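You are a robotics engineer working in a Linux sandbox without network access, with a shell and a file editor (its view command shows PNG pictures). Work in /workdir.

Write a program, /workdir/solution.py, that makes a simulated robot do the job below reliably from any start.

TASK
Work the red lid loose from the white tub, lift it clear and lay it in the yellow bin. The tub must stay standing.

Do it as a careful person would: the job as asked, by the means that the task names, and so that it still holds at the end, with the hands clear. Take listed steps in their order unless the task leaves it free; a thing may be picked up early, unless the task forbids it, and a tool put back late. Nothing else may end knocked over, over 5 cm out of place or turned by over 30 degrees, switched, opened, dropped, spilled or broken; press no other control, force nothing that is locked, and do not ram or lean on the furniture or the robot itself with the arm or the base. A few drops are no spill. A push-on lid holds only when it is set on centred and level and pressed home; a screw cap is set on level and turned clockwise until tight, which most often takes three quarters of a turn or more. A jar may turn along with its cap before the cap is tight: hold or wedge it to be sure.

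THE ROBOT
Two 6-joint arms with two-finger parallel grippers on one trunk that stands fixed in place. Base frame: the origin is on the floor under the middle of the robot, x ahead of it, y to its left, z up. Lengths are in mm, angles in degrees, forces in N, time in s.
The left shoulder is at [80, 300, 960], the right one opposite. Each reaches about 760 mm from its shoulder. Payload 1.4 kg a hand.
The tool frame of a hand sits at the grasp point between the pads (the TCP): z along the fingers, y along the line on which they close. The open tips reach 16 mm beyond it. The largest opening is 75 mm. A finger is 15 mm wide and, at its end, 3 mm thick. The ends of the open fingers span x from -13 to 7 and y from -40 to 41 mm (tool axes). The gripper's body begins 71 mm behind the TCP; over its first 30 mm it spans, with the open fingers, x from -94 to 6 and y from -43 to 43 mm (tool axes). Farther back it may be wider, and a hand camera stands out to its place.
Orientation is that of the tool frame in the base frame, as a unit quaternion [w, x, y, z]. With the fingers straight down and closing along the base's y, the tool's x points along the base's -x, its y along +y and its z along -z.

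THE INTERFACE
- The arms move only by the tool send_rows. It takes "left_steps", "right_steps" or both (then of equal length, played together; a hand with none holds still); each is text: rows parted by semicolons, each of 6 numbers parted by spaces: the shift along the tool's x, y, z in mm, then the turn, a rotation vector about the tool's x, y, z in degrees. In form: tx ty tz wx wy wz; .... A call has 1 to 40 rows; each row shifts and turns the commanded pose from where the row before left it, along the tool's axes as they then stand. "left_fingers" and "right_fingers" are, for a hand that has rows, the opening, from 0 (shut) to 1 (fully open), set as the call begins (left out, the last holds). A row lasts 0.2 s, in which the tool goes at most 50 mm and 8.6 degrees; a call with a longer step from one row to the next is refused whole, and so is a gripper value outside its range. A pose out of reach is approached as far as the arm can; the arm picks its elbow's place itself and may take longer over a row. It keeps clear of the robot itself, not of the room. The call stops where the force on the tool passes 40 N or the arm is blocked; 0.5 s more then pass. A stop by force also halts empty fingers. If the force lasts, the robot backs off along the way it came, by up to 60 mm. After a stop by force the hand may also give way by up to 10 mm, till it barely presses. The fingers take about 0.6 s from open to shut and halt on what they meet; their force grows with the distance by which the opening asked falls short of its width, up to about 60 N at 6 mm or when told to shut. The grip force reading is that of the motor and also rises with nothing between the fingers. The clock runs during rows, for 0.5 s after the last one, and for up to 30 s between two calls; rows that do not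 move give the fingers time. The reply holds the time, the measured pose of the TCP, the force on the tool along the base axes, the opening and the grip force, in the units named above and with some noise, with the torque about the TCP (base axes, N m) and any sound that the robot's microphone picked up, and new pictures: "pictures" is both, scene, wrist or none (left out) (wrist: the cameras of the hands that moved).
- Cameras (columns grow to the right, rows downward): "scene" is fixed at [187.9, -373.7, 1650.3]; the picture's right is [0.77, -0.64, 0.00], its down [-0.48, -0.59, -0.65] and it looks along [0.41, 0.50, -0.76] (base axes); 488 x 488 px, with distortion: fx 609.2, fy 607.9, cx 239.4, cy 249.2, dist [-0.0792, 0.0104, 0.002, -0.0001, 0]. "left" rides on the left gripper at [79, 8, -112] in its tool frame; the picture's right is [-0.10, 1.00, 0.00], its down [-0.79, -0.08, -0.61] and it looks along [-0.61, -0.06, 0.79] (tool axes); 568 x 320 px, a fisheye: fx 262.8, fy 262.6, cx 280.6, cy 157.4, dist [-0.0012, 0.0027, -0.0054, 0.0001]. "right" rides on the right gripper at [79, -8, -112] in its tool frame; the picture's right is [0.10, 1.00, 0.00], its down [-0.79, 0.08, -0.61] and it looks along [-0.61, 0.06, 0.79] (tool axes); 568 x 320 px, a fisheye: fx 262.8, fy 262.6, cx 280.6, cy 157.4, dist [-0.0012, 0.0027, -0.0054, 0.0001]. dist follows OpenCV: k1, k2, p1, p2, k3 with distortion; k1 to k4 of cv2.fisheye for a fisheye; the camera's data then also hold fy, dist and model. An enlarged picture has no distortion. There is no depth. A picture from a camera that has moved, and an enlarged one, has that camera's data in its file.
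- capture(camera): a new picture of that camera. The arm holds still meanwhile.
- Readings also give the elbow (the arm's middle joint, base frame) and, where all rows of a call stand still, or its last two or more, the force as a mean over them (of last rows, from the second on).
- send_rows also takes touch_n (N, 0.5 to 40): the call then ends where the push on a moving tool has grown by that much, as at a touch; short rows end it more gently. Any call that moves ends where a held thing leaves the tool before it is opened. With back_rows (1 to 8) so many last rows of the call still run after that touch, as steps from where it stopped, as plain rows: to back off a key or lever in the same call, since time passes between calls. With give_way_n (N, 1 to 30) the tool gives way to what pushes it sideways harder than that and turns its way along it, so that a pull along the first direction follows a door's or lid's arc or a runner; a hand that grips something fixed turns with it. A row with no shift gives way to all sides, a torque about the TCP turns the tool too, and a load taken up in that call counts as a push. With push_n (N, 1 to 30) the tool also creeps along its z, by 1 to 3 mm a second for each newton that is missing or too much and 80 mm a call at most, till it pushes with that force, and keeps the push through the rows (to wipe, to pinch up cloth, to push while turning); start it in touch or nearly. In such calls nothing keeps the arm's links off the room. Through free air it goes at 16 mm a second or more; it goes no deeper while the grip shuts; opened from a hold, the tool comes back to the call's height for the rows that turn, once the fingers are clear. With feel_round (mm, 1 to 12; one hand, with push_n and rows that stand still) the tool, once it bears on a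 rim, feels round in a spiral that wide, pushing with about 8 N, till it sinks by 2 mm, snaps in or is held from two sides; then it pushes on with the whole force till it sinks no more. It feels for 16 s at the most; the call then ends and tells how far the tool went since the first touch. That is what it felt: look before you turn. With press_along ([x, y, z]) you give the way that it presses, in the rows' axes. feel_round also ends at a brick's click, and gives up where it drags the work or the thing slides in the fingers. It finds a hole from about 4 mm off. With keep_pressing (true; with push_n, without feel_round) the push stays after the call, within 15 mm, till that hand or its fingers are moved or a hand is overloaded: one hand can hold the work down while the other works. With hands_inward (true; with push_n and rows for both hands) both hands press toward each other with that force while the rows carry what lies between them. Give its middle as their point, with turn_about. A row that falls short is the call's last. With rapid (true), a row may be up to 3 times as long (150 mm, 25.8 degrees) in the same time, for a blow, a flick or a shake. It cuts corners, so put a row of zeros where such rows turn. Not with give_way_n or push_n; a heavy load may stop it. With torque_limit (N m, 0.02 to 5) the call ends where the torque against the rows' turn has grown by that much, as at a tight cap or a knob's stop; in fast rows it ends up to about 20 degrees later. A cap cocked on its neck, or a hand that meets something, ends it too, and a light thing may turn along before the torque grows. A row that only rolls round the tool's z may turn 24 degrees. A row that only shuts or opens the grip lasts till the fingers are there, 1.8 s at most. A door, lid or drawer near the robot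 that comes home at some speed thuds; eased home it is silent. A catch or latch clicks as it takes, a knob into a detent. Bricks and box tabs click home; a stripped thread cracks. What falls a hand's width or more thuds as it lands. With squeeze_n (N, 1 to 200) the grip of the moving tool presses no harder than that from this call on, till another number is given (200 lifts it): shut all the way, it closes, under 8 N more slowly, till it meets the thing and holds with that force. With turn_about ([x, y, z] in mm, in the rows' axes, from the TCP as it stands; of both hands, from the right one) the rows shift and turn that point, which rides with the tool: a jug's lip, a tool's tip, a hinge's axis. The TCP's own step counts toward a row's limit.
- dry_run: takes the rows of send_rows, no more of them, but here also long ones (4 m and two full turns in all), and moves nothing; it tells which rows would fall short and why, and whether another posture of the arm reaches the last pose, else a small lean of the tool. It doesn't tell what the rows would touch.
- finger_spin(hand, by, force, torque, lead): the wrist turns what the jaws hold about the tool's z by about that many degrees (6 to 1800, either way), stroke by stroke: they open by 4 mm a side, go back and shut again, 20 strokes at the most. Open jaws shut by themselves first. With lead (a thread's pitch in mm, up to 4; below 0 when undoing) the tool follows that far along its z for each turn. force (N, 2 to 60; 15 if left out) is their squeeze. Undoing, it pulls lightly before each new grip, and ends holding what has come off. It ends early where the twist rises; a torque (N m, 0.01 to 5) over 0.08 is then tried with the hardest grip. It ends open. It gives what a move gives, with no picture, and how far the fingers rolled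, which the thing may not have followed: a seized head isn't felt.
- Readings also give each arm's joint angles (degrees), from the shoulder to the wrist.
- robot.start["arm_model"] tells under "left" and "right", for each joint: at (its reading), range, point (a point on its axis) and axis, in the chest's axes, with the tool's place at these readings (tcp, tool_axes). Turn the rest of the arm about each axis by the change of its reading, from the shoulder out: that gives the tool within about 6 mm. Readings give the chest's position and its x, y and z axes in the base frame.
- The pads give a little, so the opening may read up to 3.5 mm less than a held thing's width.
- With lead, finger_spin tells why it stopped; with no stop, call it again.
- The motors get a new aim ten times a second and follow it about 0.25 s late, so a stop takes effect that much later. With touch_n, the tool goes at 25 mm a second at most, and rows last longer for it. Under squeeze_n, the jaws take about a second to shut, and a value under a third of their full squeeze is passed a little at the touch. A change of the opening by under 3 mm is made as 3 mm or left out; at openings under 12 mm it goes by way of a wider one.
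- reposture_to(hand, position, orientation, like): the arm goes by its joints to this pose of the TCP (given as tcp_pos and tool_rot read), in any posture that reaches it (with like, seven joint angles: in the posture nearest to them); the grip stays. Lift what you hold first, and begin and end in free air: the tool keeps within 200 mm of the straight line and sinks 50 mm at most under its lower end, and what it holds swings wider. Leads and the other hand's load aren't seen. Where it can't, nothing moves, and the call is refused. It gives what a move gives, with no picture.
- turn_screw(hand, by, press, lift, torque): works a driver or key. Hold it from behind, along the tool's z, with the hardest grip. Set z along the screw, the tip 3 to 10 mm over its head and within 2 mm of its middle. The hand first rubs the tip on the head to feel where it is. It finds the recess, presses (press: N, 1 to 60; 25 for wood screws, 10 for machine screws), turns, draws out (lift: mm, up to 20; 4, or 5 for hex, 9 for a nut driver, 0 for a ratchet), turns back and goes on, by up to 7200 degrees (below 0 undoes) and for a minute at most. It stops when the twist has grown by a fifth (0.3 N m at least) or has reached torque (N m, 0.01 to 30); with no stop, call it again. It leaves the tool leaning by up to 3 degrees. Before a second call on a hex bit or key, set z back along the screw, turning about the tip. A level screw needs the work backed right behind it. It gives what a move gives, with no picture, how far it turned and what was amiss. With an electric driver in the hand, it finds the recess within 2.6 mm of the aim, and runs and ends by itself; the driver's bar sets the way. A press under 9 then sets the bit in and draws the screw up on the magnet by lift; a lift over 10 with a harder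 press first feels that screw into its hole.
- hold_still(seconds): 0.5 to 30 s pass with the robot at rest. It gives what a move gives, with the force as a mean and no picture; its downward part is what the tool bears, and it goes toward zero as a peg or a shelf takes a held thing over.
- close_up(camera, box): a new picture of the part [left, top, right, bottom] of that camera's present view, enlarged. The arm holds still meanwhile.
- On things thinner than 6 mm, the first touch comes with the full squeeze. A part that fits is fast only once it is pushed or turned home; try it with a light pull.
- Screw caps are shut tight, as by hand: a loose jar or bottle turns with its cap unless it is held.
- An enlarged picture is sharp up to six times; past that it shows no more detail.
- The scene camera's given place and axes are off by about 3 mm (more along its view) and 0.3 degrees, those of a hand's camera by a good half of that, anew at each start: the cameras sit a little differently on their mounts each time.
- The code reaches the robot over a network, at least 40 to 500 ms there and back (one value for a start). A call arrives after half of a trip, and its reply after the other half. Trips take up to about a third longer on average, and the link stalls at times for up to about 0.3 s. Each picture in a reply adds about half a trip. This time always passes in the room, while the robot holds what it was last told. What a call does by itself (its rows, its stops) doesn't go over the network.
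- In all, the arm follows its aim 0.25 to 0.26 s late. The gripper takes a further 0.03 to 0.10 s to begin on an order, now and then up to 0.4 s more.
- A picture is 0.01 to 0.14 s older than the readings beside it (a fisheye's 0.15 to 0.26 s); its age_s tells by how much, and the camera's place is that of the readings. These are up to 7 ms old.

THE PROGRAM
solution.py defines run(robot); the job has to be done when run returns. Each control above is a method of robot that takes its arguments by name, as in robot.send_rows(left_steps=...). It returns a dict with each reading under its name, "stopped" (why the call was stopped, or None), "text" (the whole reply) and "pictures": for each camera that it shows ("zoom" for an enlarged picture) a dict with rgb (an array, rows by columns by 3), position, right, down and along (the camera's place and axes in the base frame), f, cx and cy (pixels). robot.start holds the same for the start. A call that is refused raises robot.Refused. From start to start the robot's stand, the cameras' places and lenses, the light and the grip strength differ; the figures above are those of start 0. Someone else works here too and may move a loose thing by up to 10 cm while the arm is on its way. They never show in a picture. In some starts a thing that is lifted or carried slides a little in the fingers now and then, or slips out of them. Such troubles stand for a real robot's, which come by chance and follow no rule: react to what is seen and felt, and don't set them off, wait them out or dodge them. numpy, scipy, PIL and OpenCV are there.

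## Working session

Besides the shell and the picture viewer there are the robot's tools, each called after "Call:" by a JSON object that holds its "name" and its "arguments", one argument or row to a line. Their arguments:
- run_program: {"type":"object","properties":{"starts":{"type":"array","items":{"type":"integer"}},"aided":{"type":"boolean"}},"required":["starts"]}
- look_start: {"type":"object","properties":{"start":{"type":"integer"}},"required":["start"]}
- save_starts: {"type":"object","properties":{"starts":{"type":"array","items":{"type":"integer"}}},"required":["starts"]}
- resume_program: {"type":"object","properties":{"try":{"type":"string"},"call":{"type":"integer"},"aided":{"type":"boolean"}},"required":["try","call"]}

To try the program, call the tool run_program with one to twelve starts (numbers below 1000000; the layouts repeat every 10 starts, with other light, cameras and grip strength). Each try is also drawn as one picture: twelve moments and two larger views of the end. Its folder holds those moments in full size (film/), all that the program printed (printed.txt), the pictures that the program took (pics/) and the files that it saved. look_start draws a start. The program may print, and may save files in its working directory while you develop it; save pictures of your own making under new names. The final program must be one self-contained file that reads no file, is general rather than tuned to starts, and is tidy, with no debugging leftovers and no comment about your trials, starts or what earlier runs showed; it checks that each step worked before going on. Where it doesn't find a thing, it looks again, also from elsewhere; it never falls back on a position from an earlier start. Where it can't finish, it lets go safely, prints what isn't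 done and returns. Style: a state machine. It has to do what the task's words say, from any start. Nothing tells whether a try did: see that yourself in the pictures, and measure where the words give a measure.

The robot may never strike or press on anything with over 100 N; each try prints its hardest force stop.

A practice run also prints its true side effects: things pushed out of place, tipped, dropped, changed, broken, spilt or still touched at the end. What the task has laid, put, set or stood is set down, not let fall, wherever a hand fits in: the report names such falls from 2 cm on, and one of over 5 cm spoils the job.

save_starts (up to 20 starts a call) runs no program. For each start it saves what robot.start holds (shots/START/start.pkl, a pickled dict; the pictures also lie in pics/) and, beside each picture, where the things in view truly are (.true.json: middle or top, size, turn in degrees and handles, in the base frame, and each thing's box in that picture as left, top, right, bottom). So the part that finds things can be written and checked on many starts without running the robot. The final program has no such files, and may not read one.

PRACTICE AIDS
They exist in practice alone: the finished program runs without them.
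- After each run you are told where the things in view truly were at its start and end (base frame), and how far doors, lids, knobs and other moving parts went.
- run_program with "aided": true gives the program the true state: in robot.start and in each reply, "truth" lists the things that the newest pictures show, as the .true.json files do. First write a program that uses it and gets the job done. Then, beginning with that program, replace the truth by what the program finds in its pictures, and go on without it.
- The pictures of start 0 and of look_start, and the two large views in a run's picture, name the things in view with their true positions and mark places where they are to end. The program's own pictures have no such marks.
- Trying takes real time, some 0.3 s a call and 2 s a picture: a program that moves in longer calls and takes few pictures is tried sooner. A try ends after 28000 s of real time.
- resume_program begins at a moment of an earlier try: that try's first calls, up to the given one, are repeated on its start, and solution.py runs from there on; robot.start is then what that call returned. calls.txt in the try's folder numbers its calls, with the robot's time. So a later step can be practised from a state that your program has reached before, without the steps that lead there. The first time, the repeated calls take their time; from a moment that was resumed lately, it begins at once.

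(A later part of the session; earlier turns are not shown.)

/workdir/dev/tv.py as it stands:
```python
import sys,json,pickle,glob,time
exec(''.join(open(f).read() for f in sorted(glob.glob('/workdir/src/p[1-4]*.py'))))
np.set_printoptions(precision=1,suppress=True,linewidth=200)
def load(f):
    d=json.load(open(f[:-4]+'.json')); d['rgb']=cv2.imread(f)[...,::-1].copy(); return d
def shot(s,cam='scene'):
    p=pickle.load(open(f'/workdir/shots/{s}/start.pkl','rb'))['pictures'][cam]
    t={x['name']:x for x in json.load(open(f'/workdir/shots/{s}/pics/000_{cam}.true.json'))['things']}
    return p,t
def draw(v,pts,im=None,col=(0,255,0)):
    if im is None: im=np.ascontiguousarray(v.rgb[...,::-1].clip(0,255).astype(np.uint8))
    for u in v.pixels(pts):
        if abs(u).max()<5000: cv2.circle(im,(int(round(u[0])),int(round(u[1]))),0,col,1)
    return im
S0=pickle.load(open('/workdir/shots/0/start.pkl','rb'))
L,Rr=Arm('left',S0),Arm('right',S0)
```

```bash
cd /workdir && cat src/p5_job.py; echo ------; cat dev/build.sh; echo -----; cat dev/tail.py; echo ----; cat dev/q.py; echo ----; cat dev/ed.py; cat dev/pp.sh
```

```text
# ----------------------------------------------------------------- the job

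LAY_PITCH = 36.0                     # of the fingers, as the lid's far edge lands
LAY_REACH = 95.0                     # from the bin's middle to where that edge lands
# Stages of letting the near edge down: the fingers' pitch and opening, the lid's tilt,
# and how far the lower finger still reaches under it.
LETTING_DOWN = ((42, 19, 32, 19), (48, 30, 26, 18), (54, 39, 19, 16), (59, 45, 12, 12), (63, 48, 5, 2))
MOST_TROUBLES = 10
# Hand positions (x, distance to the side, z) and pitches from which to look over the table.
VIEWPOINTS = ((330, 180, 1040, 60), (400, 300, 970, 90), (400, 380, 1040, 60), (420, 170, 1150, 20))


def shade(view, area):
    """The colours of an area, without their brightness."""
    colours = view.rgb[area]
    return colours / (colours.sum(axis=1, keepdims=True) + 1)


def lies_in(bin_pose, lid):
    x, y, z = (lid - bin_pose.p) @ bin_pose.R
    return abs(x) < BIN_LENGTH / 2 - 55 and abs(y) < BIN_WIDTH / 2 - 55 and z < BIN_HEIGHT / 2


class Job:
    """The states of the job; each one returns the next, or None when there is no more to do."""

    def __init__(self, robot):
        self.rig = Rig(robot)
        self.left, self.right = self.rig.arms
        self.table = None            # its height
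        self.lid = None              # its middle
        self.bin = None
        self.offsets = {}            # of each arm's own reckoning from these places
        self.pinch = self.pry = None
        self.ways_out = {}           # the poses by which each hand gets back to free air
        self.foot = None             # the left hand's pose, and the place and colour of the tub's foot from there
        self.held = None             # the lid's pose in the right hand's axes
        self.seat = None             # the seated lid's middle, by the right arm's reckoning
        self.lifted_from = None
        self.pries = 0
        self.troubles = []
        self.undone = "the lid is not in the bin"

    # -- looking

    def park(self, viewpoint):
        x, y, z, pitch = viewpoint
        self.rig.move({arm: Pose(np.array([x, arm.side * y, z], float),
                                 hand_axes(-arm.side * min(30, 90 - pitch), pitch, 0)) for arm in self.rig.arms})

    def sight_lid(self, arm):
        """Finds the level lid with a hand's camera, and learns from it how that hand truly leans."""
        fit = find_lid(self.rig.hand_view(arm), 4)
        if fit is None:
            raise Trouble(f"the {arm.name} camera does not see the lid")
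        hand = arm.pose
        arm.skew = hand.R.T @ fit.R @ arm.reading.R
        return hand.p + fit.R.T @ (fit.p - hand.p)

    def follow_lid(self, arm, expected, spread):
        fit = track_lid(self.rig.hand_view(arm), Pose(expected, np.eye(3)), spread, 0.7)
        if fit is None or norm(fit.p - expected) > 10 + 2 * spread:
            raise Trouble("the lid is not where it was")
        near_edge = LID_RADIUS * unit((arm.pose.p - fit.p) * [1, 1, 0])
        return fit.p + fit.R @ near_edge - near_edge

    def foot_colours(self, lid):
        """The colours that the left camera sees at the foot of a tub that stands under this place."""
        view = self.rig.hand_view(self.left)
        toward = view.position - lid
        facing = np.degrees(np.arctan2(toward[1], toward[0]))
        points = [lid + bearing(facing + angle) * TUB_FOOT_RADIUS + UP * (height - LID_HEIGHT)
                  for angle in (-25, 0, 25) for height in (10, 24)]
        return shade(view, view.area_of(np.array(points)))

    def tub_stands(self):
        place, colour = self.foot
        return np.mean(np.linalg.norm(self.foot_colours(place) - colour, axis=1) < 0.04) > 0.5

    def touch_wall(self, lid):
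        """Inches the right hand on until the tub is seen to go along with it; gives the lid's new place."""
        arm, inward = self.right, bearing(self.pinch.inward)
        first = lid
        for _ in range(6):
            gap = (self.pinch.at(lid, 0).p - arm.pose.p) @ inward
            self.rig.creep(arm, self.pinch.at(lid, gap - 5), tolerance=[3, 3, 1.8], corrections=3)
            lid = self.follow_lid(arm, lid + inward * 2, 5)
            if (lid - first) @ inward > 6:
                return lid
        raise Trouble("the fingers do not meet the tub")

    def has_lid(self):
        return self.held is not None and 6 < self.right.width < 13.5

    def check_hold(self, view):
        """Makes sure that the lid is in the fingers, and notes how it sits there now."""
        if not self.has_lid():
            raise Trouble("the lid is not in the fingers")
        hand = self.right.pose
        fit = find_held_lid(view, hand, self.held.p * [1, 0, 1])
        if fit:
            self.held = within(hand, fit)

    def low_point(self, axes):
        """The held lid's lowest point, from the TCP of a hand with these axes."""
        lid = carried(Pose(0, axes), self.held)
        edges = lid.p + LID_EDGES @ lid.R.T
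        return edges[np.argmin(edges[:, 2])]

    # -- states

    def survey(self):
        for viewpoint in VIEWPOINTS:
            self.park(viewpoint)
            for arm in (None,) + self.rig.arms * (viewpoint == VIEWPOINTS[-1]):
                view = self.rig.hand_view(arm) if arm else self.rig.scene_view()
                lid = find_lid(view, 4 if arm else 1)
                if lid is None:
                    continue
                self.table = self.table or lid.p[2] - LID_HEIGHT
                self.lid, self.bin = lid.p, find_bin(view, self.table)
                if self.bin is None:
                    continue
                if lies_in(self.bin, self.lid):
                    self.undone = None
                    return None
                if self.lid[2] < self.table + LID_HEIGHT / 2:
                    raise Trouble("the lid has fallen")
                return self.stage
        raise Trouble("the lid or the bin is not to be seen")

    def plan(self):
        def options(arm, choices):
            offset = self.offsets.get(arm, 0)
            return workable(arm, choices, self.lid + offset, Pose(self.bin.p + offset, self.bin.R))

        pair = best_pair(options(self.right, pinch_choices()), options(self.left, pry_choices()))
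        if pair is None:
            raise Trouble("the hands cannot get at the tub from both sides")
        self.pinch, self.pry = pair
        return {arm: approach.lookout(self.lid + self.offsets.get(arm, 0))
                for arm, approach in ((self.right, self.pinch), (self.left, self.pry))}

    def stage(self):
        rig = self.rig
        self.offsets = {}
        lookouts = self.plan()
        above = {arm: Pose(pose.p + [-30, arm.side * 20, 50], hand_axes(*hand_angles(pose.R) * [0.7, 7, 0.9]))
                 for arm, pose in lookouts.items()}
        rig.move(above, widths={self.right: PINCH_OPENING, self.left: 0})
        self.ways_out = {arm: [pose] for arm, pose in above.items()}
        rig.move(lookouts, step=20, wait=1)
        view = rig.scene_view()
        if (has_moved(view, view.red, LID_SHAPE, Pose(self.lid, np.eye(3)))
                or has_moved(view, view.yellow, BIN_SHAPE, self.bin)):
            raise Trouble("the tub or the bin has been moved")
        self.offsets = {arm: self.sight_lid(arm) - self.lid for arm in rig.arms}
        if max(map(norm, self.offsets.values())) > 55:
            raise Trouble("the tub has been moved")
        rig.move(self.plan(), step=15, wait=1)
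        return self.take_rim

    def take_rim(self):
        rig, arm = self.rig, self.right
        lid = self.sight_lid(arm)
        if norm(lid - self.lid - self.offsets[arm]) > 20:
            raise Trouble("the tub has been moved")
        self.ways_out[arm][:-1] = [self.pinch.lookout(lid)]
        rig.creep(arm, self.pinch.at(lid, 20), stride=30, tolerance=3)
        lid = self.follow_lid(arm, lid, 5)
        self.ways_out[arm].insert(0, self.pinch.at(lid, 20))
        rig.creep(arm, self.pinch.at(lid, 5), tolerance=[3, 3, 1.8])
        home = self.follow_lid(arm, lid, 5)
        lid = self.touch_wall(home)
        rig.grip(arm, 0, wait=5, squeeze_n=200)
        self.held = within(arm.pose, Pose(lid, np.eye(3)))
        self.check_hold(rig.hand_view(arm))
        rig.creep(arm, shifted(arm.pose, (home - lid) * [1, 1, 0] - UP), tolerance=[4, 4, 1.5], corrections=2)
        self.ways_out[arm][0] = self.pinch.at(home, 20)
        self.seat = carried(arm.pose, self.held).p
        return self.pry_loose

    def pry_loose(self):
        rig, left, right = self.rig, self.left, self.right
        pry = self.pry._replace(roll=PRY_ROLLS[self.pries % len(PRY_ROLLS)])
        lid = self.sight_lid(left)
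        self.foot = lid, np.median(self.foot_colours(lid), axis=0)
        lookout = pry.lookout(lid)
        self.ways_out[left][:-1] = [lookout]
        rig.creep(left, path(lookout, pry.at(lid, 22), 2)[0], stride=30, tolerance=5)
        lid = self.follow_lid(left, lid, 6)
        rig.creep(left, pry.at(lid, 22), stride=25, tolerance=3)
        lid = self.follow_lid(left, lid, 3)
        self.ways_out[left].insert(0, pry.at(lid, 22))
        rig.creep(left, pry.at(lid, 0), tolerance=[4, 4, 1.8])
        rests = {arm: (arm.joints, arm.reading) for arm in rig.arms}
        across = bearing(pry.inward + 180 + np.clip((self.pinch.inward - pry.inward - 180) / 2, -15, 15))
        rig.popped = False
        for push in (5, BRACING_FORCE):
            rig.brace(rests, {left: push * (0.12 * UP - across), right: push * (across - 0.15 * UP)})
        rig.brace(rests, {left: PRY_FORCE * (0.12 * UP - across)})
        width = 4
        while width < 30 and not rig.popped:
            width += 4.5
            rig.grip(left, width, wait=1)
        rig.send({left: rests[left][1], right: shifted(rests[right][1], UP * 6 * rig.popped)},
                 step=15, swing=5, widths={left: width + 4})
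        rig.move({left: self.ways_out[left].pop(0)}, step=8)
        rig.move({left: self.ways_out[left].pop(0)}, step=15, wait=1, widths={left: 0})
        self.pries += 1
        if rig.popped:
            return self.draw_aside
        raise Trouble("the lid has not come loose")

    def draw_aside(self):
        """Sets the loose lid down so that it juts out over the tub, where the fingers can take more of it."""
        rig, arm = self.rig, self.right
        axes = self.pinch.axes
        for _ in range(4):
            self.check_hold(rig.hand_view(arm))
            over_rim = arm.pose.p[2] + self.low_point(arm.pose.R)[2] - (self.seat[2] + TUB_HEIGHT - LID_HEIGHT)
            if over_rim > 4:
                break
            rig.creep(arm, Pose(arm.pose.p + UP * min(22, 9 - over_rim), axes), stride=11, tolerance=2.5)
        else:
            raise Trouble("the lid does not come clear of the tub")
        if not self.tub_stands():
            rig.creep(arm, Pose(self.seat - axes @ self.held.p, axes), stride=11, tolerance=2.5)
            raise Trouble("the tub comes up with the lid")
        aside = Pose(arm.pose.p - axes[:, 2] * OVERHANG, axes)
        rig.creep(arm, aside, stride=18, tolerance=2.5)
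        aside.p[2] = self.seat[2] + RESTING_RISE
        rig.creep(arm, aside, stride=11, tolerance=2, corrections=1)
        self.lid = arm.pose.p + axes @ self.held.p
        self.held = None
        self.ways_out[arm][0] = shifted(aside, -axes[:, 2] * 20)
        for width in (20, 32, WIDE_OPENING):
            rig.grip(arm, width, wait=1)
        return self.take_hold

    def take_hold(self):
        rig, arm = self.rig, self.right
        axes = self.pinch.axes
        fit = track_lid(rig.hand_view(arm), Pose(self.lid - UP * 3, turn(8 * axes[:, 0])), 6, 5)
        if fit is None:
            raise Trouble("the lid is not where it was")
        goal = fit.p - axes @ DEEP_HOLD
        goal[2] = self.seat[2] + RESTING_RISE
        rig.creep(arm, Pose(goal, axes), stride=10, tolerance=2)
        for width in (32, 20, 0):
            rig.grip(arm, width, wait=1 if width else 4)
        self.held = within(arm.pose, Pose(np.r_[fit.p[:2], arm.pose.p[2]], np.eye(3)))
        self.check_hold(rig.hand_view(arm))
        return self.lift

    def lift(self):
        rig, arm = self.rig, self.right
        self.lifted_from = arm.pose
        rig.creep(arm, shifted(arm.pose, UP * 55), stride=28, tolerance=8)
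        self.check_hold(rig.hand_view(arm))
        if not self.tub_stands():
            raise Trouble("the tub does not stand where it stood")
        return self.carry

    def laying(self, height, pitch=LAY_PITCH):
        """The hand's pose in which the held lid's lowest point is this high over the bin's floor."""
        along = self.bin.R[:, 0]
        axes = hand_axes(np.degrees(np.arctan2(along[1], along[0])), pitch, -90)
        lid = carried(Pose(0, axes), self.held)
        ahead = np.max((lid.p + LID_EDGES @ lid.R.T - lid.p) @ along)
        p = self.bin.p + along * (LAY_REACH - ahead) - lid.p
        p[2] = self.bin.p[2] + BIN_FLOOR + height - self.low_point(axes)[2]
        return Pose(p, axes)

    def carry(self):
        rig, arm = self.rig, self.right
        self.bin = shifted(self.bin, self.offsets[arm])
        rig.move({arm: self.laying(150, 0)}, step=20, swing=4)
        self.ways_out[arm] = []
        rig.move({arm: self.laying(105)}, step=20, swing=4, wait=1)
        return self.lay

    def lay(self):
        rig, arm = self.rig, self.right
        view = rig.hand_view(arm)
        self.check_hold(view)
        seen = find_bin(view, self.bin.p[2], 1.0)
        if seen is None:
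            raise Trouble("the bin is not under the hand")
        self.bin = Pose(seen.p, turn([0, 0, turn_vector(seen.R)[2]]))
        self.ways_out[arm] = [self.laying(105)]
        rig.creep(arm, self.laying(35), stride=25, tolerance=3)
        self.check_hold(rig.hand_view(arm))
        down = self.laying(1)
        rig.creep(arm, down, stride=12, tolerance=2.5, corrections=1)
        along, heading = self.bin.R[:, 0], hand_angles(down.R)[0]
        beside = self.held.p[0]
        chord = LID_RADIUS + np.sqrt(max(0, LID_RADIUS ** 2 - max(0, abs(beside) - 6) ** 2))
        far_edge = self.bin.p + along * LAY_REACH + UP * BIN_FLOOR - down.R[:, 0] * beside
        self.held = self.lifted_from = None
        for pitch, width, tilt, overlap in LETTING_DOWN:
            axes = hand_axes(heading, pitch, -90)
            near_edge = far_edge + chord * (UP * np.sin(np.radians(tilt)) - along * np.cos(np.radians(tilt)))
            pose = Pose(near_edge - axes @ [0, width / 2, 16 - overlap], axes)
            rig.send({arm: arm.aim_ahead(pose)}, step=4, swing=1.8, widths={arm: width})
        rig.creep(arm, shifted(pose, -along * 6), tolerance=4, corrections=0)
        rig.move({arm: shifted(pose, -along * 6 - pose.R[:, 2] * 25)}, step=6)
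        rig.move({arm: shifted(pose, UP * 90 - pose.R[:, 2] * 50)}, step=20, wait=1)
        self.ways_out[arm] = []
        return self.inspect

    def inspect(self):
        view = self.rig.hand_view(self.right)
        lid = find_lid(view, 3)
        if lid is None or not lies_in(self.bin, lid.p):
            raise Trouble("the lid does not lie in the bin")
        self.undone = None if self.tub_stands() else "the tub does not stand where it stood"
        self.clear_hands()
        return None

    def clear_hands(self):
        rig = self.rig
        rig.send({arm: arm.reading for arm in rig.arms}, step=15, swing=5, wait=2)
        if self.held is not None:
            rig.grip(self.right, PINCH_OPENING)
        self.held = self.lifted_from = None
        for arm in rig.arms:
            way = self.ways_out.get(arm, [])
            while way:
                rig.move({arm: way.pop(0)}, step=12)
            rig.regain(arm)

    def recover(self):
        if len(self.troubles) < MOST_TROUBLES and self.lifted_from and self.has_lid():
            return self.lay
        self.clear_hands()
        return self.survey if len(self.troubles) < MOST_TROUBLES else None


def run(robot):
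    job = Job(robot)
    state = job.survey
    while state:
        try:
            state = state()
        except (Trouble, robot.Refused) as trouble:
            job.troubles.append(str(trouble))
            print("Trouble:", trouble)
            state = job.recover if len(job.troubles) < MOST_TROUBLES + 3 else None
    print(f"Not done: {job.undone}." if job.undone else "Done.")
------
#!/bin/bash
cd /workdir
if [ "$1" = final ]; then cat src/p[1-9]*.py > solution.py; else cat src/p[1-9]*.py dev/tail.py "$@" > solution.py; fi
python3 -m py_compile solution.py && wc -l solution.py
-----


# ======== DEV ONLY ========
import pickle,inspect,json
np.set_printoptions(precision=1,suppress=True,linewidth=200)
QUIET=()
class Spy:
    def __init__(s,r):
        s.r=r; s.start=dict(r.start); s.Refused=r.Refused; s.n=0; s.truth={}; s.last={}
        if 'arm_model' not in s.start:
            z=pickle.load(open('/workdir/shots/0/start.pkl','rb'))
            for k in('arm_model','chest position','chest axes'): s.start.setdefault(k,z[k])
        s.tr(r.start)
    def tr(s,rep):
        tr=rep.get('truth')
        if not tr: return
        for t in (tr['things'] if isinstance(tr,dict) else tr): s.truth[t['name']]=t
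        o=''
        for k in('stock tub','stock tub lid','dispatch bin'):
            t=s.truth.get(k)
            if t:
                x=f" {k[-3:]} {np.array(t['centre'],int)} t{t.get('tilt')} y{t.get('yaw'):.0f}"
                if x!=s.last.get(k): o+=x
                s.last[k]=x
        if o: print('      T',o)
    def __getattr__(s,name):
        def call(**kw):
            rep=getattr(s.r,name)(**kw); s.n+=1
            who=[f.function for f in inspect.stack()[1:6] if f.function not in('send','call','run','_run','<module>')][:2]
            if name=='send_rows':
                for a in JOB.rig.arms:
                    if a.name+'_steps' in kw:
                        q0=a.joints; p0=a.reading; a.read(rep); J=a.forward(a.joints)[1]
                        tw=lambda A,B: np.degrees(np.linalg.solve(J,np.r_[(A.p-B.p)/1000,np.radians(turn_vector(A.R@B.R.T))]))
                        open('joints.jsonl','a').write(json.dumps(dict(n=s.n,arm=a.name,who=who,q=a.joints.tolist(),dq=(a.joints-q0).tolist(),lag=tw(a.command,a.reading).tolist(),e=(a.reading.p-a.command.p).tolist()))+'\n')
                for a in JOB.rig.arms:
                    h=a.name
                    if h+'_steps' in kw and who[0] not in QUIET:
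                        a.read(rep)
                        print(f"[{s.n}] {rep['t']:.0f}s {'<'.join(who)} {h[0]} p{a.pose.p} a{hand_angles(a.pose.R)} e{a.reading.p-a.command.p} F{np.array(rep[h+'_force'])} w{a.width} g{rep[h+'_gripper_force']:.0f}")
            else: print(f"[{s.n}] {name} {kw} {'<'.join(who)}")
            if rep.get('stopped'): print('     STOP',rep['stopped'])
            for l in rep['text'].split('\n'):
                if l.startswith('heard') or 'reach' in l or 'left the' in l or 'slip' in l: print('     |',l[:300])
            if who[0] not in QUIET: s.tr(rep)
            return rep
        return call
def _wrap(name):
    f=globals()[name]
    def g(*a,**k):
        r=f(*a,**k)
        print('        ',name,'None' if r is None else f"{r.p} t{tilt_of(r):.0f} rot{turn_vector(r.R)} cost {r.cost:.1f} mis {r.misfit:.2f} seen {r.seen:.2f}")
        return r
    globals()[name]=g
for _n in('find_lid','track_lid','find_bin','find_held_lid'): _wrap(_n)
_plan=Job.plan
def _p(s):
    r=_plan(s); print('   PLAN',np.array(s.pinch),np.array(s.pry),'skew',turn_vector(s.right.skew),turn_vector(s.left.skew),'off',list(s.offsets.values())); return r
Job.plan=_p
_init=Job.__init__
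def _i(s,r):
    global JOB
    JOB=s; _init(s,r)
Job.__init__=_i
_run=run
def run(robot):
    _run(Spy(robot))
----
QUIET=()
MOST_TROUBLES=4
_run2=run
def run(robot):
    import contextlib
    with open('log.txt','w') as f, contextlib.redirect_stdout(f): _run2(robot)
    print('; '.join(JOB.troubles),'| pries',JOB.pries,'|',JOB.undone)
----
class F:
    def __init__(s,f): s.f='/workdir/'+f; s.s=open(s.f).read()
    def sub(s,a,b):
        assert s.s.count(a)==1,(a,s.s.count(a)); s.s=s.s.replace(a,b); open(s.f,'w').write(s.s); return s
    def between(s,a,b,new):
        i=s.s.index(a); j=s.s.index(b,i) if b else len(s.s); s.s=s.s[:i]+new+s.s[j:]; open(s.f,'w').write(s.s); return s
G,S,A,P,J=[F('src/'+n) for n in('p1_geo.py','p2_see.py','p3_arm.py','p4_plan.py','p5_job.py')]
#!/bin/bash
# usage: pp.sh run from to
grep -v "capture" $(ls /workdir/runs/$1/log.txt /workdir/runs/$1/printed.txt 2>/dev/null | head -1) | grep -v '^$' | sed 's/ e\[[^]]*\]//; s/  */ /g; s/\[ /[/g' | cut -c1-150 | awk -v a=$2 -v b=$3 '/^\[[0-9]+\]/{n=substr($1,2)+0} n>=a&&n<=b'
```

```bash
cd /workdir && cp -r src src_v4 && cat dev/t5.py && cat dev/slides.py dev/goes.py && ls runs | tail -15 && nproc
```

```text
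exec(open('/workdir/dev/tv.py').read())
for T,Bo in [((540,100),None),((570,100),None),((600,100),None),((650,100),None),((600,200),(640,-170)),((650,150),None),((650,50),None),((670,40),None),((700,100),(640,-170)),((750,100),(690,-170)),((720,-20),(690,-220)),((600,60),(640,-170)),((600,30),(640,-170)),((600,0),(640,-170)),((650,-20),(690,-220)),((650,250),(690,-120)),((600,100),(560,-120)),((600,100),(640,-70))]:
    lid=np.array([*T,897.5]); B=Pose(np.array([*(Bo or (T[0]+40,T[1]-270)),800.]),np.eye(3)); t0=time.time()
    a=workable(Rr,pinch_choices(),lid,B); b=workable(L,pry_choices(),lid,B); P=best_pair(a,b)
    print(T,Bo,len(a),len(b),None if P is None else (np.array(P[0])[[0,3]],np.array(P[1])[:4],'gap %.0f'%min(clearance(Rr,P[0].at(lid,g),B) for g in (20,-5)),'elb %.0f %.0f'%tuple(postures(A,[p.lookout(lid),p.at(lid,0)])[1,2] for A,p in zip((Rr,L),P))),'%.1fs'%(time.time()-t0))
import sys,re,glob
for run in sys.argv[1:]:
  for d in sorted(glob.glob(f'/workdir/runs/{run}*')):
    o=[];who=None;last=None
    for l in open(d+'/log.txt'):
        m=re.match(r'\[(\d+)\] \d+s (\S+) r .* a\[([^]]*)\].* w(\S+) g(\S+)',l)
        if m: n,who,pitch,w=m[1],m[2],float(m[3].split()[1]),m[4]
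        m=re.search(r' T .*lid \[[^]]*\] t(\d+) y(\S+)',l)
        if m and who and re.search('draw_aside|lift|carry|creep<lay',who) and 'grip' not in who:
            rel=int(m[1])-pitch
            if last is None or abs(rel-last)>2.5: o.append(f"{n}:{who.split('<')[-1]} {rel:.0f} w{w}"); last=rel
    print(d.split('/')[-1],' | '.join(o))
import sys,re,glob,numpy as np
def vec(s): return np.array(s.split(),float)
for run in sys.argv[1:]:
  for d in sorted(glob.glob(f'/workdir/runs/{run}*')):
    L=open(d+'/log.txt').read().split('\n'); tub=None; lid=None; go=None; out=[]; held=None; rp=None
    for l in L:
        m=re.search(r'tub \[([^]]*)\]',l)
        if m and ' T ' in l: tub=vec(m[1])
        m=re.search(r'track_lid \[([^]]*)\]',l)
        if m: lid=vec(m[1])
        m=re.search(r'PLAN \[([^]]*)\] \[([^]]*)\]',l)
        if m: plan=(vec(m[1]),vec(m[2]))
        m=re.match(r'\[(\d+)\] \d+s (\S+) (l|r) p\[([^]]*)\] a\[([^]]*)\] e\[([^]]*)\] F\[([^]]*)\] w(\S+) g(\S+)',l)
        if m:
            n,who,arm,p,a,e,F,w,g=m.groups(); p,a,e,F=map(vec,(p,a,e,F))
            if who=='grip<take_rim':
                tips=p+16*np.array([np.cos(np.radians(a[0])),np.sin(np.radians(a[0])),0]); out.append(f"  pinch r{np.linalg.norm((tips-lid)[:2]):.1f} dz{p[2]-lid[2]:.1f} w{w} g{g} plan {plan[0][[0,3]]} {plan[1][[0,3]]}")
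            if who.startswith('brace'):
                if go is None: go=dict(n=n,F=[],z=[],tz=[],t0=tub,w=0,pop=False,ws=[],lid=lid)
                if arm=='l': go['e']=e
            if who=='grip<pry_loose': go['F'].append(F); go['z'].append(p[2]-go['lid'][2]); go['ws'].append(float(w)); go['tz'].append(tub[2]-850)
            if go and (who=='pry_loose' or 'clear' in who):
                out.append(f"  go@{go['n']} {'POP' if go['pop'] else 'no '} w{go['ws'][-1]:.0f} N{np.mean(go['F'],0)[1]:.1f} e{np.linalg.norm(go['e']):.0f} z {' '.join('%.0f'%-z for z in go['z'])} | tub {' '.join('%d'%z for z in go['tz'])} | moved {(tub-go['t0'])[:2]}"); go=None
        if 'heard: pop' in l and go: go['pop']=True
    print(d.split('/')[-1]); print('\n'.join(out))
044_start16
044_start22
044_start23
045_start16
045_start22
045_start26
045_start27
045_start28
045_start29
045_start30
045_start31
045_start32
045_start33
045_start34
045_start35
2
```

```bash
cd /workdir && cat dev/tv.py && python3 dev/t5.py; python3 dev/slides.py 045 038
```

```text
import sys,json,pickle,glob,time
exec(''.join(open(f).read() for f in sorted(glob.glob('/workdir/src/p[1-4]*.py'))))
np.set_printoptions(precision=1,suppress=True,linewidth=200)
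def load(f):
    d=json.load(open(f[:-4]+'.json')); d['rgb']=cv2.imread(f)[...,::-1].copy(); return d
def shot(s,cam='scene'):
    p=pickle.load(open(f'/workdir/shots/{s}/start.pkl','rb'))['pictures'][cam]
    t={x['name']:x for x in json.load(open(f'/workdir/shots/{s}/pics/000_{cam}.true.json'))['things']}
    return p,t
def draw(v,pts,im=None,col=(0,255,0)):
    if im is None: im=np.ascontiguousarray(v.rgb[...,::-1].clip(0,255).astype(np.uint8))
    for u in v.pixels(pts):
        if abs(u).max()<5000: cv2.circle(im,(int(round(u[0])),int(round(u[1]))),0,col,1)
    return im
S0=pickle.load(open('/workdir/shots/0/start.pkl','rb'))
L,Rr=Arm('left',S0),Arm('right',S0)
(540, 100) None 48 6 (array([25., 65.]), array([ -70.,    0., -102., -108.]), 'gap 18', 'elb 118 92') 0.2s
(570, 100) None 53 7 (array([50., 75.]), array([ -65.,    0., -102., -103.]), 'gap 10', 'elb 116 89') 0.2s
(600, 100) None 53 9 (array([50., 75.]), array([ -65.,    0., -102., -103.]), 'gap 10', 'elb 109 77') 0.2s
(650, 100) None 53 7 (array([50., 75.]), array([ -60.,    0., -102.,  -98.]), 'gap 10', 'elb 95 65') 0.2s
(600, 200) (640, -170) 66 7 (array([60., 85.]), array([ -55.,    0., -102.,  -93.]), 'gap 31', 'elb 86 87') 0.2s
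(650, 150) None 53 7 (array([50., 75.]), array([ -60.,    0., -102.,  -98.]), 'gap 10', 'elb 86 61') 0.2s
(650, 50) None 53 7 (array([50., 75.]), array([ -60.,    0., -102.,  -98.]), 'gap 10', 'elb 102 65') 0.2s
(670, 40) None 53 7 (array([45., 80.]), array([ -55.,    0., -102.,  -93.]), 'gap 10', 'elb 97 66') 0.2s
(700, 100) (640, -170) 36 5 (array([30., 70.]), array([ -55.,    0., -102.,  -93.]), 'gap 10', 'elb 79 47') 0.2s
(750, 100) (690, -170) 36 3 (array([30., 70.]), array([ -45.,    0., -102.,  -83.]), 'gap 10', 'elb 59 40') 0.2s
(720, -20) (690, -220) 15 4 (array([15., 50.]), array([ -50.,    0., -102.,  -88.]), 'gap 8', 'elb 93 44') 0.1s
(600, 60) (640, -170) 42 10 (array([25., 65.]), array([ -70.,    0., -102., -108.]), 'gap 17', 'elb 113 69') 0.2s
(600, 30) (640, -170) 28 10 (array([15., 55.]), array([ -75.,    0., -102., -113.]), 'gap 23', 'elb 115 57') 0.1s
(600, 0) (640, -170) 14 10 (array([10., 50.]), array([ -75.,    0., -102., -113.]), 'gap 14', 'elb 118 56') 0.1s
(650, -20) (690, -220) 28 7 (array([20., 60.]), array([ -65.,    0., -102., -103.]), 'gap 12', 'elb 113 50') 0.1s
(650, 250) (690, -120) 48 6 (array([60., 85.]), array([ -50.,    0., -102.,  -88.]), 'gap 31', 'elb 53 70') 0.3s
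(600, 100) (560, -120) 21 9 (array([20., 55.]), array([ -70.,    0., -102., -108.]), 'gap 10', 'elb 104 68') 0.1s
(600, 100) (640, -70) 18 9 (array([15., 50.]), array([ -70.,    0., -102., -108.]), 'gap 11', 'elb 100 68') 0.1s
045_start16 57:draw_aside 0 w9.8 | 100:lay -63 w48.0
045_start22 53:draw_aside 1 w9.9 | 59:draw_aside 5 w11.0 | 61:draw_aside 2 w9.9
045_start26 112:draw_aside 0 w9.9
045_start27 171:draw_aside 0 w9.9 | 204:lay 3 w9.2 | 211:lay -63 w48.5
045_start28 54:draw_aside 1 w9.9
045_start29 53:draw_aside 0 w9.9
045_start30 50:draw_aside 1 w9.9
045_start31 57:draw_aside 1 w9.9
045_start32 53:draw_aside 1 w9.9
045_start33 55:draw_aside 0 w9.8 | 93:lay -64 w48.3
045_start34 51:draw_aside 1 w9.8
045_start35 55:draw_aside 2 w9.9
038_start14 42:draw_aside 1 w9.9 | 65:carry 6 w9.0
038_start15 45:draw_aside 0 w10.0
038_start16 
038_start17 46:draw_aside 1 w10.0
038_start18 49:draw_aside 1 w9.9 | 92:lay -63 w48.3
038_start19 48:draw_aside 1 w9.9
038_start20 49:draw_aside 2 w10.1
038_start21 161:draw_aside 1 w9.9
038_start22 107:draw_aside 4 w9.9
038_start23 49:draw_aside 1 w9.9 | 88:lay -63 w48.6
038_start24 41:draw_aside 0 w9.8 | 61:lift 3 w9.1
038_start25 48:draw_aside 2 w9.9
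```

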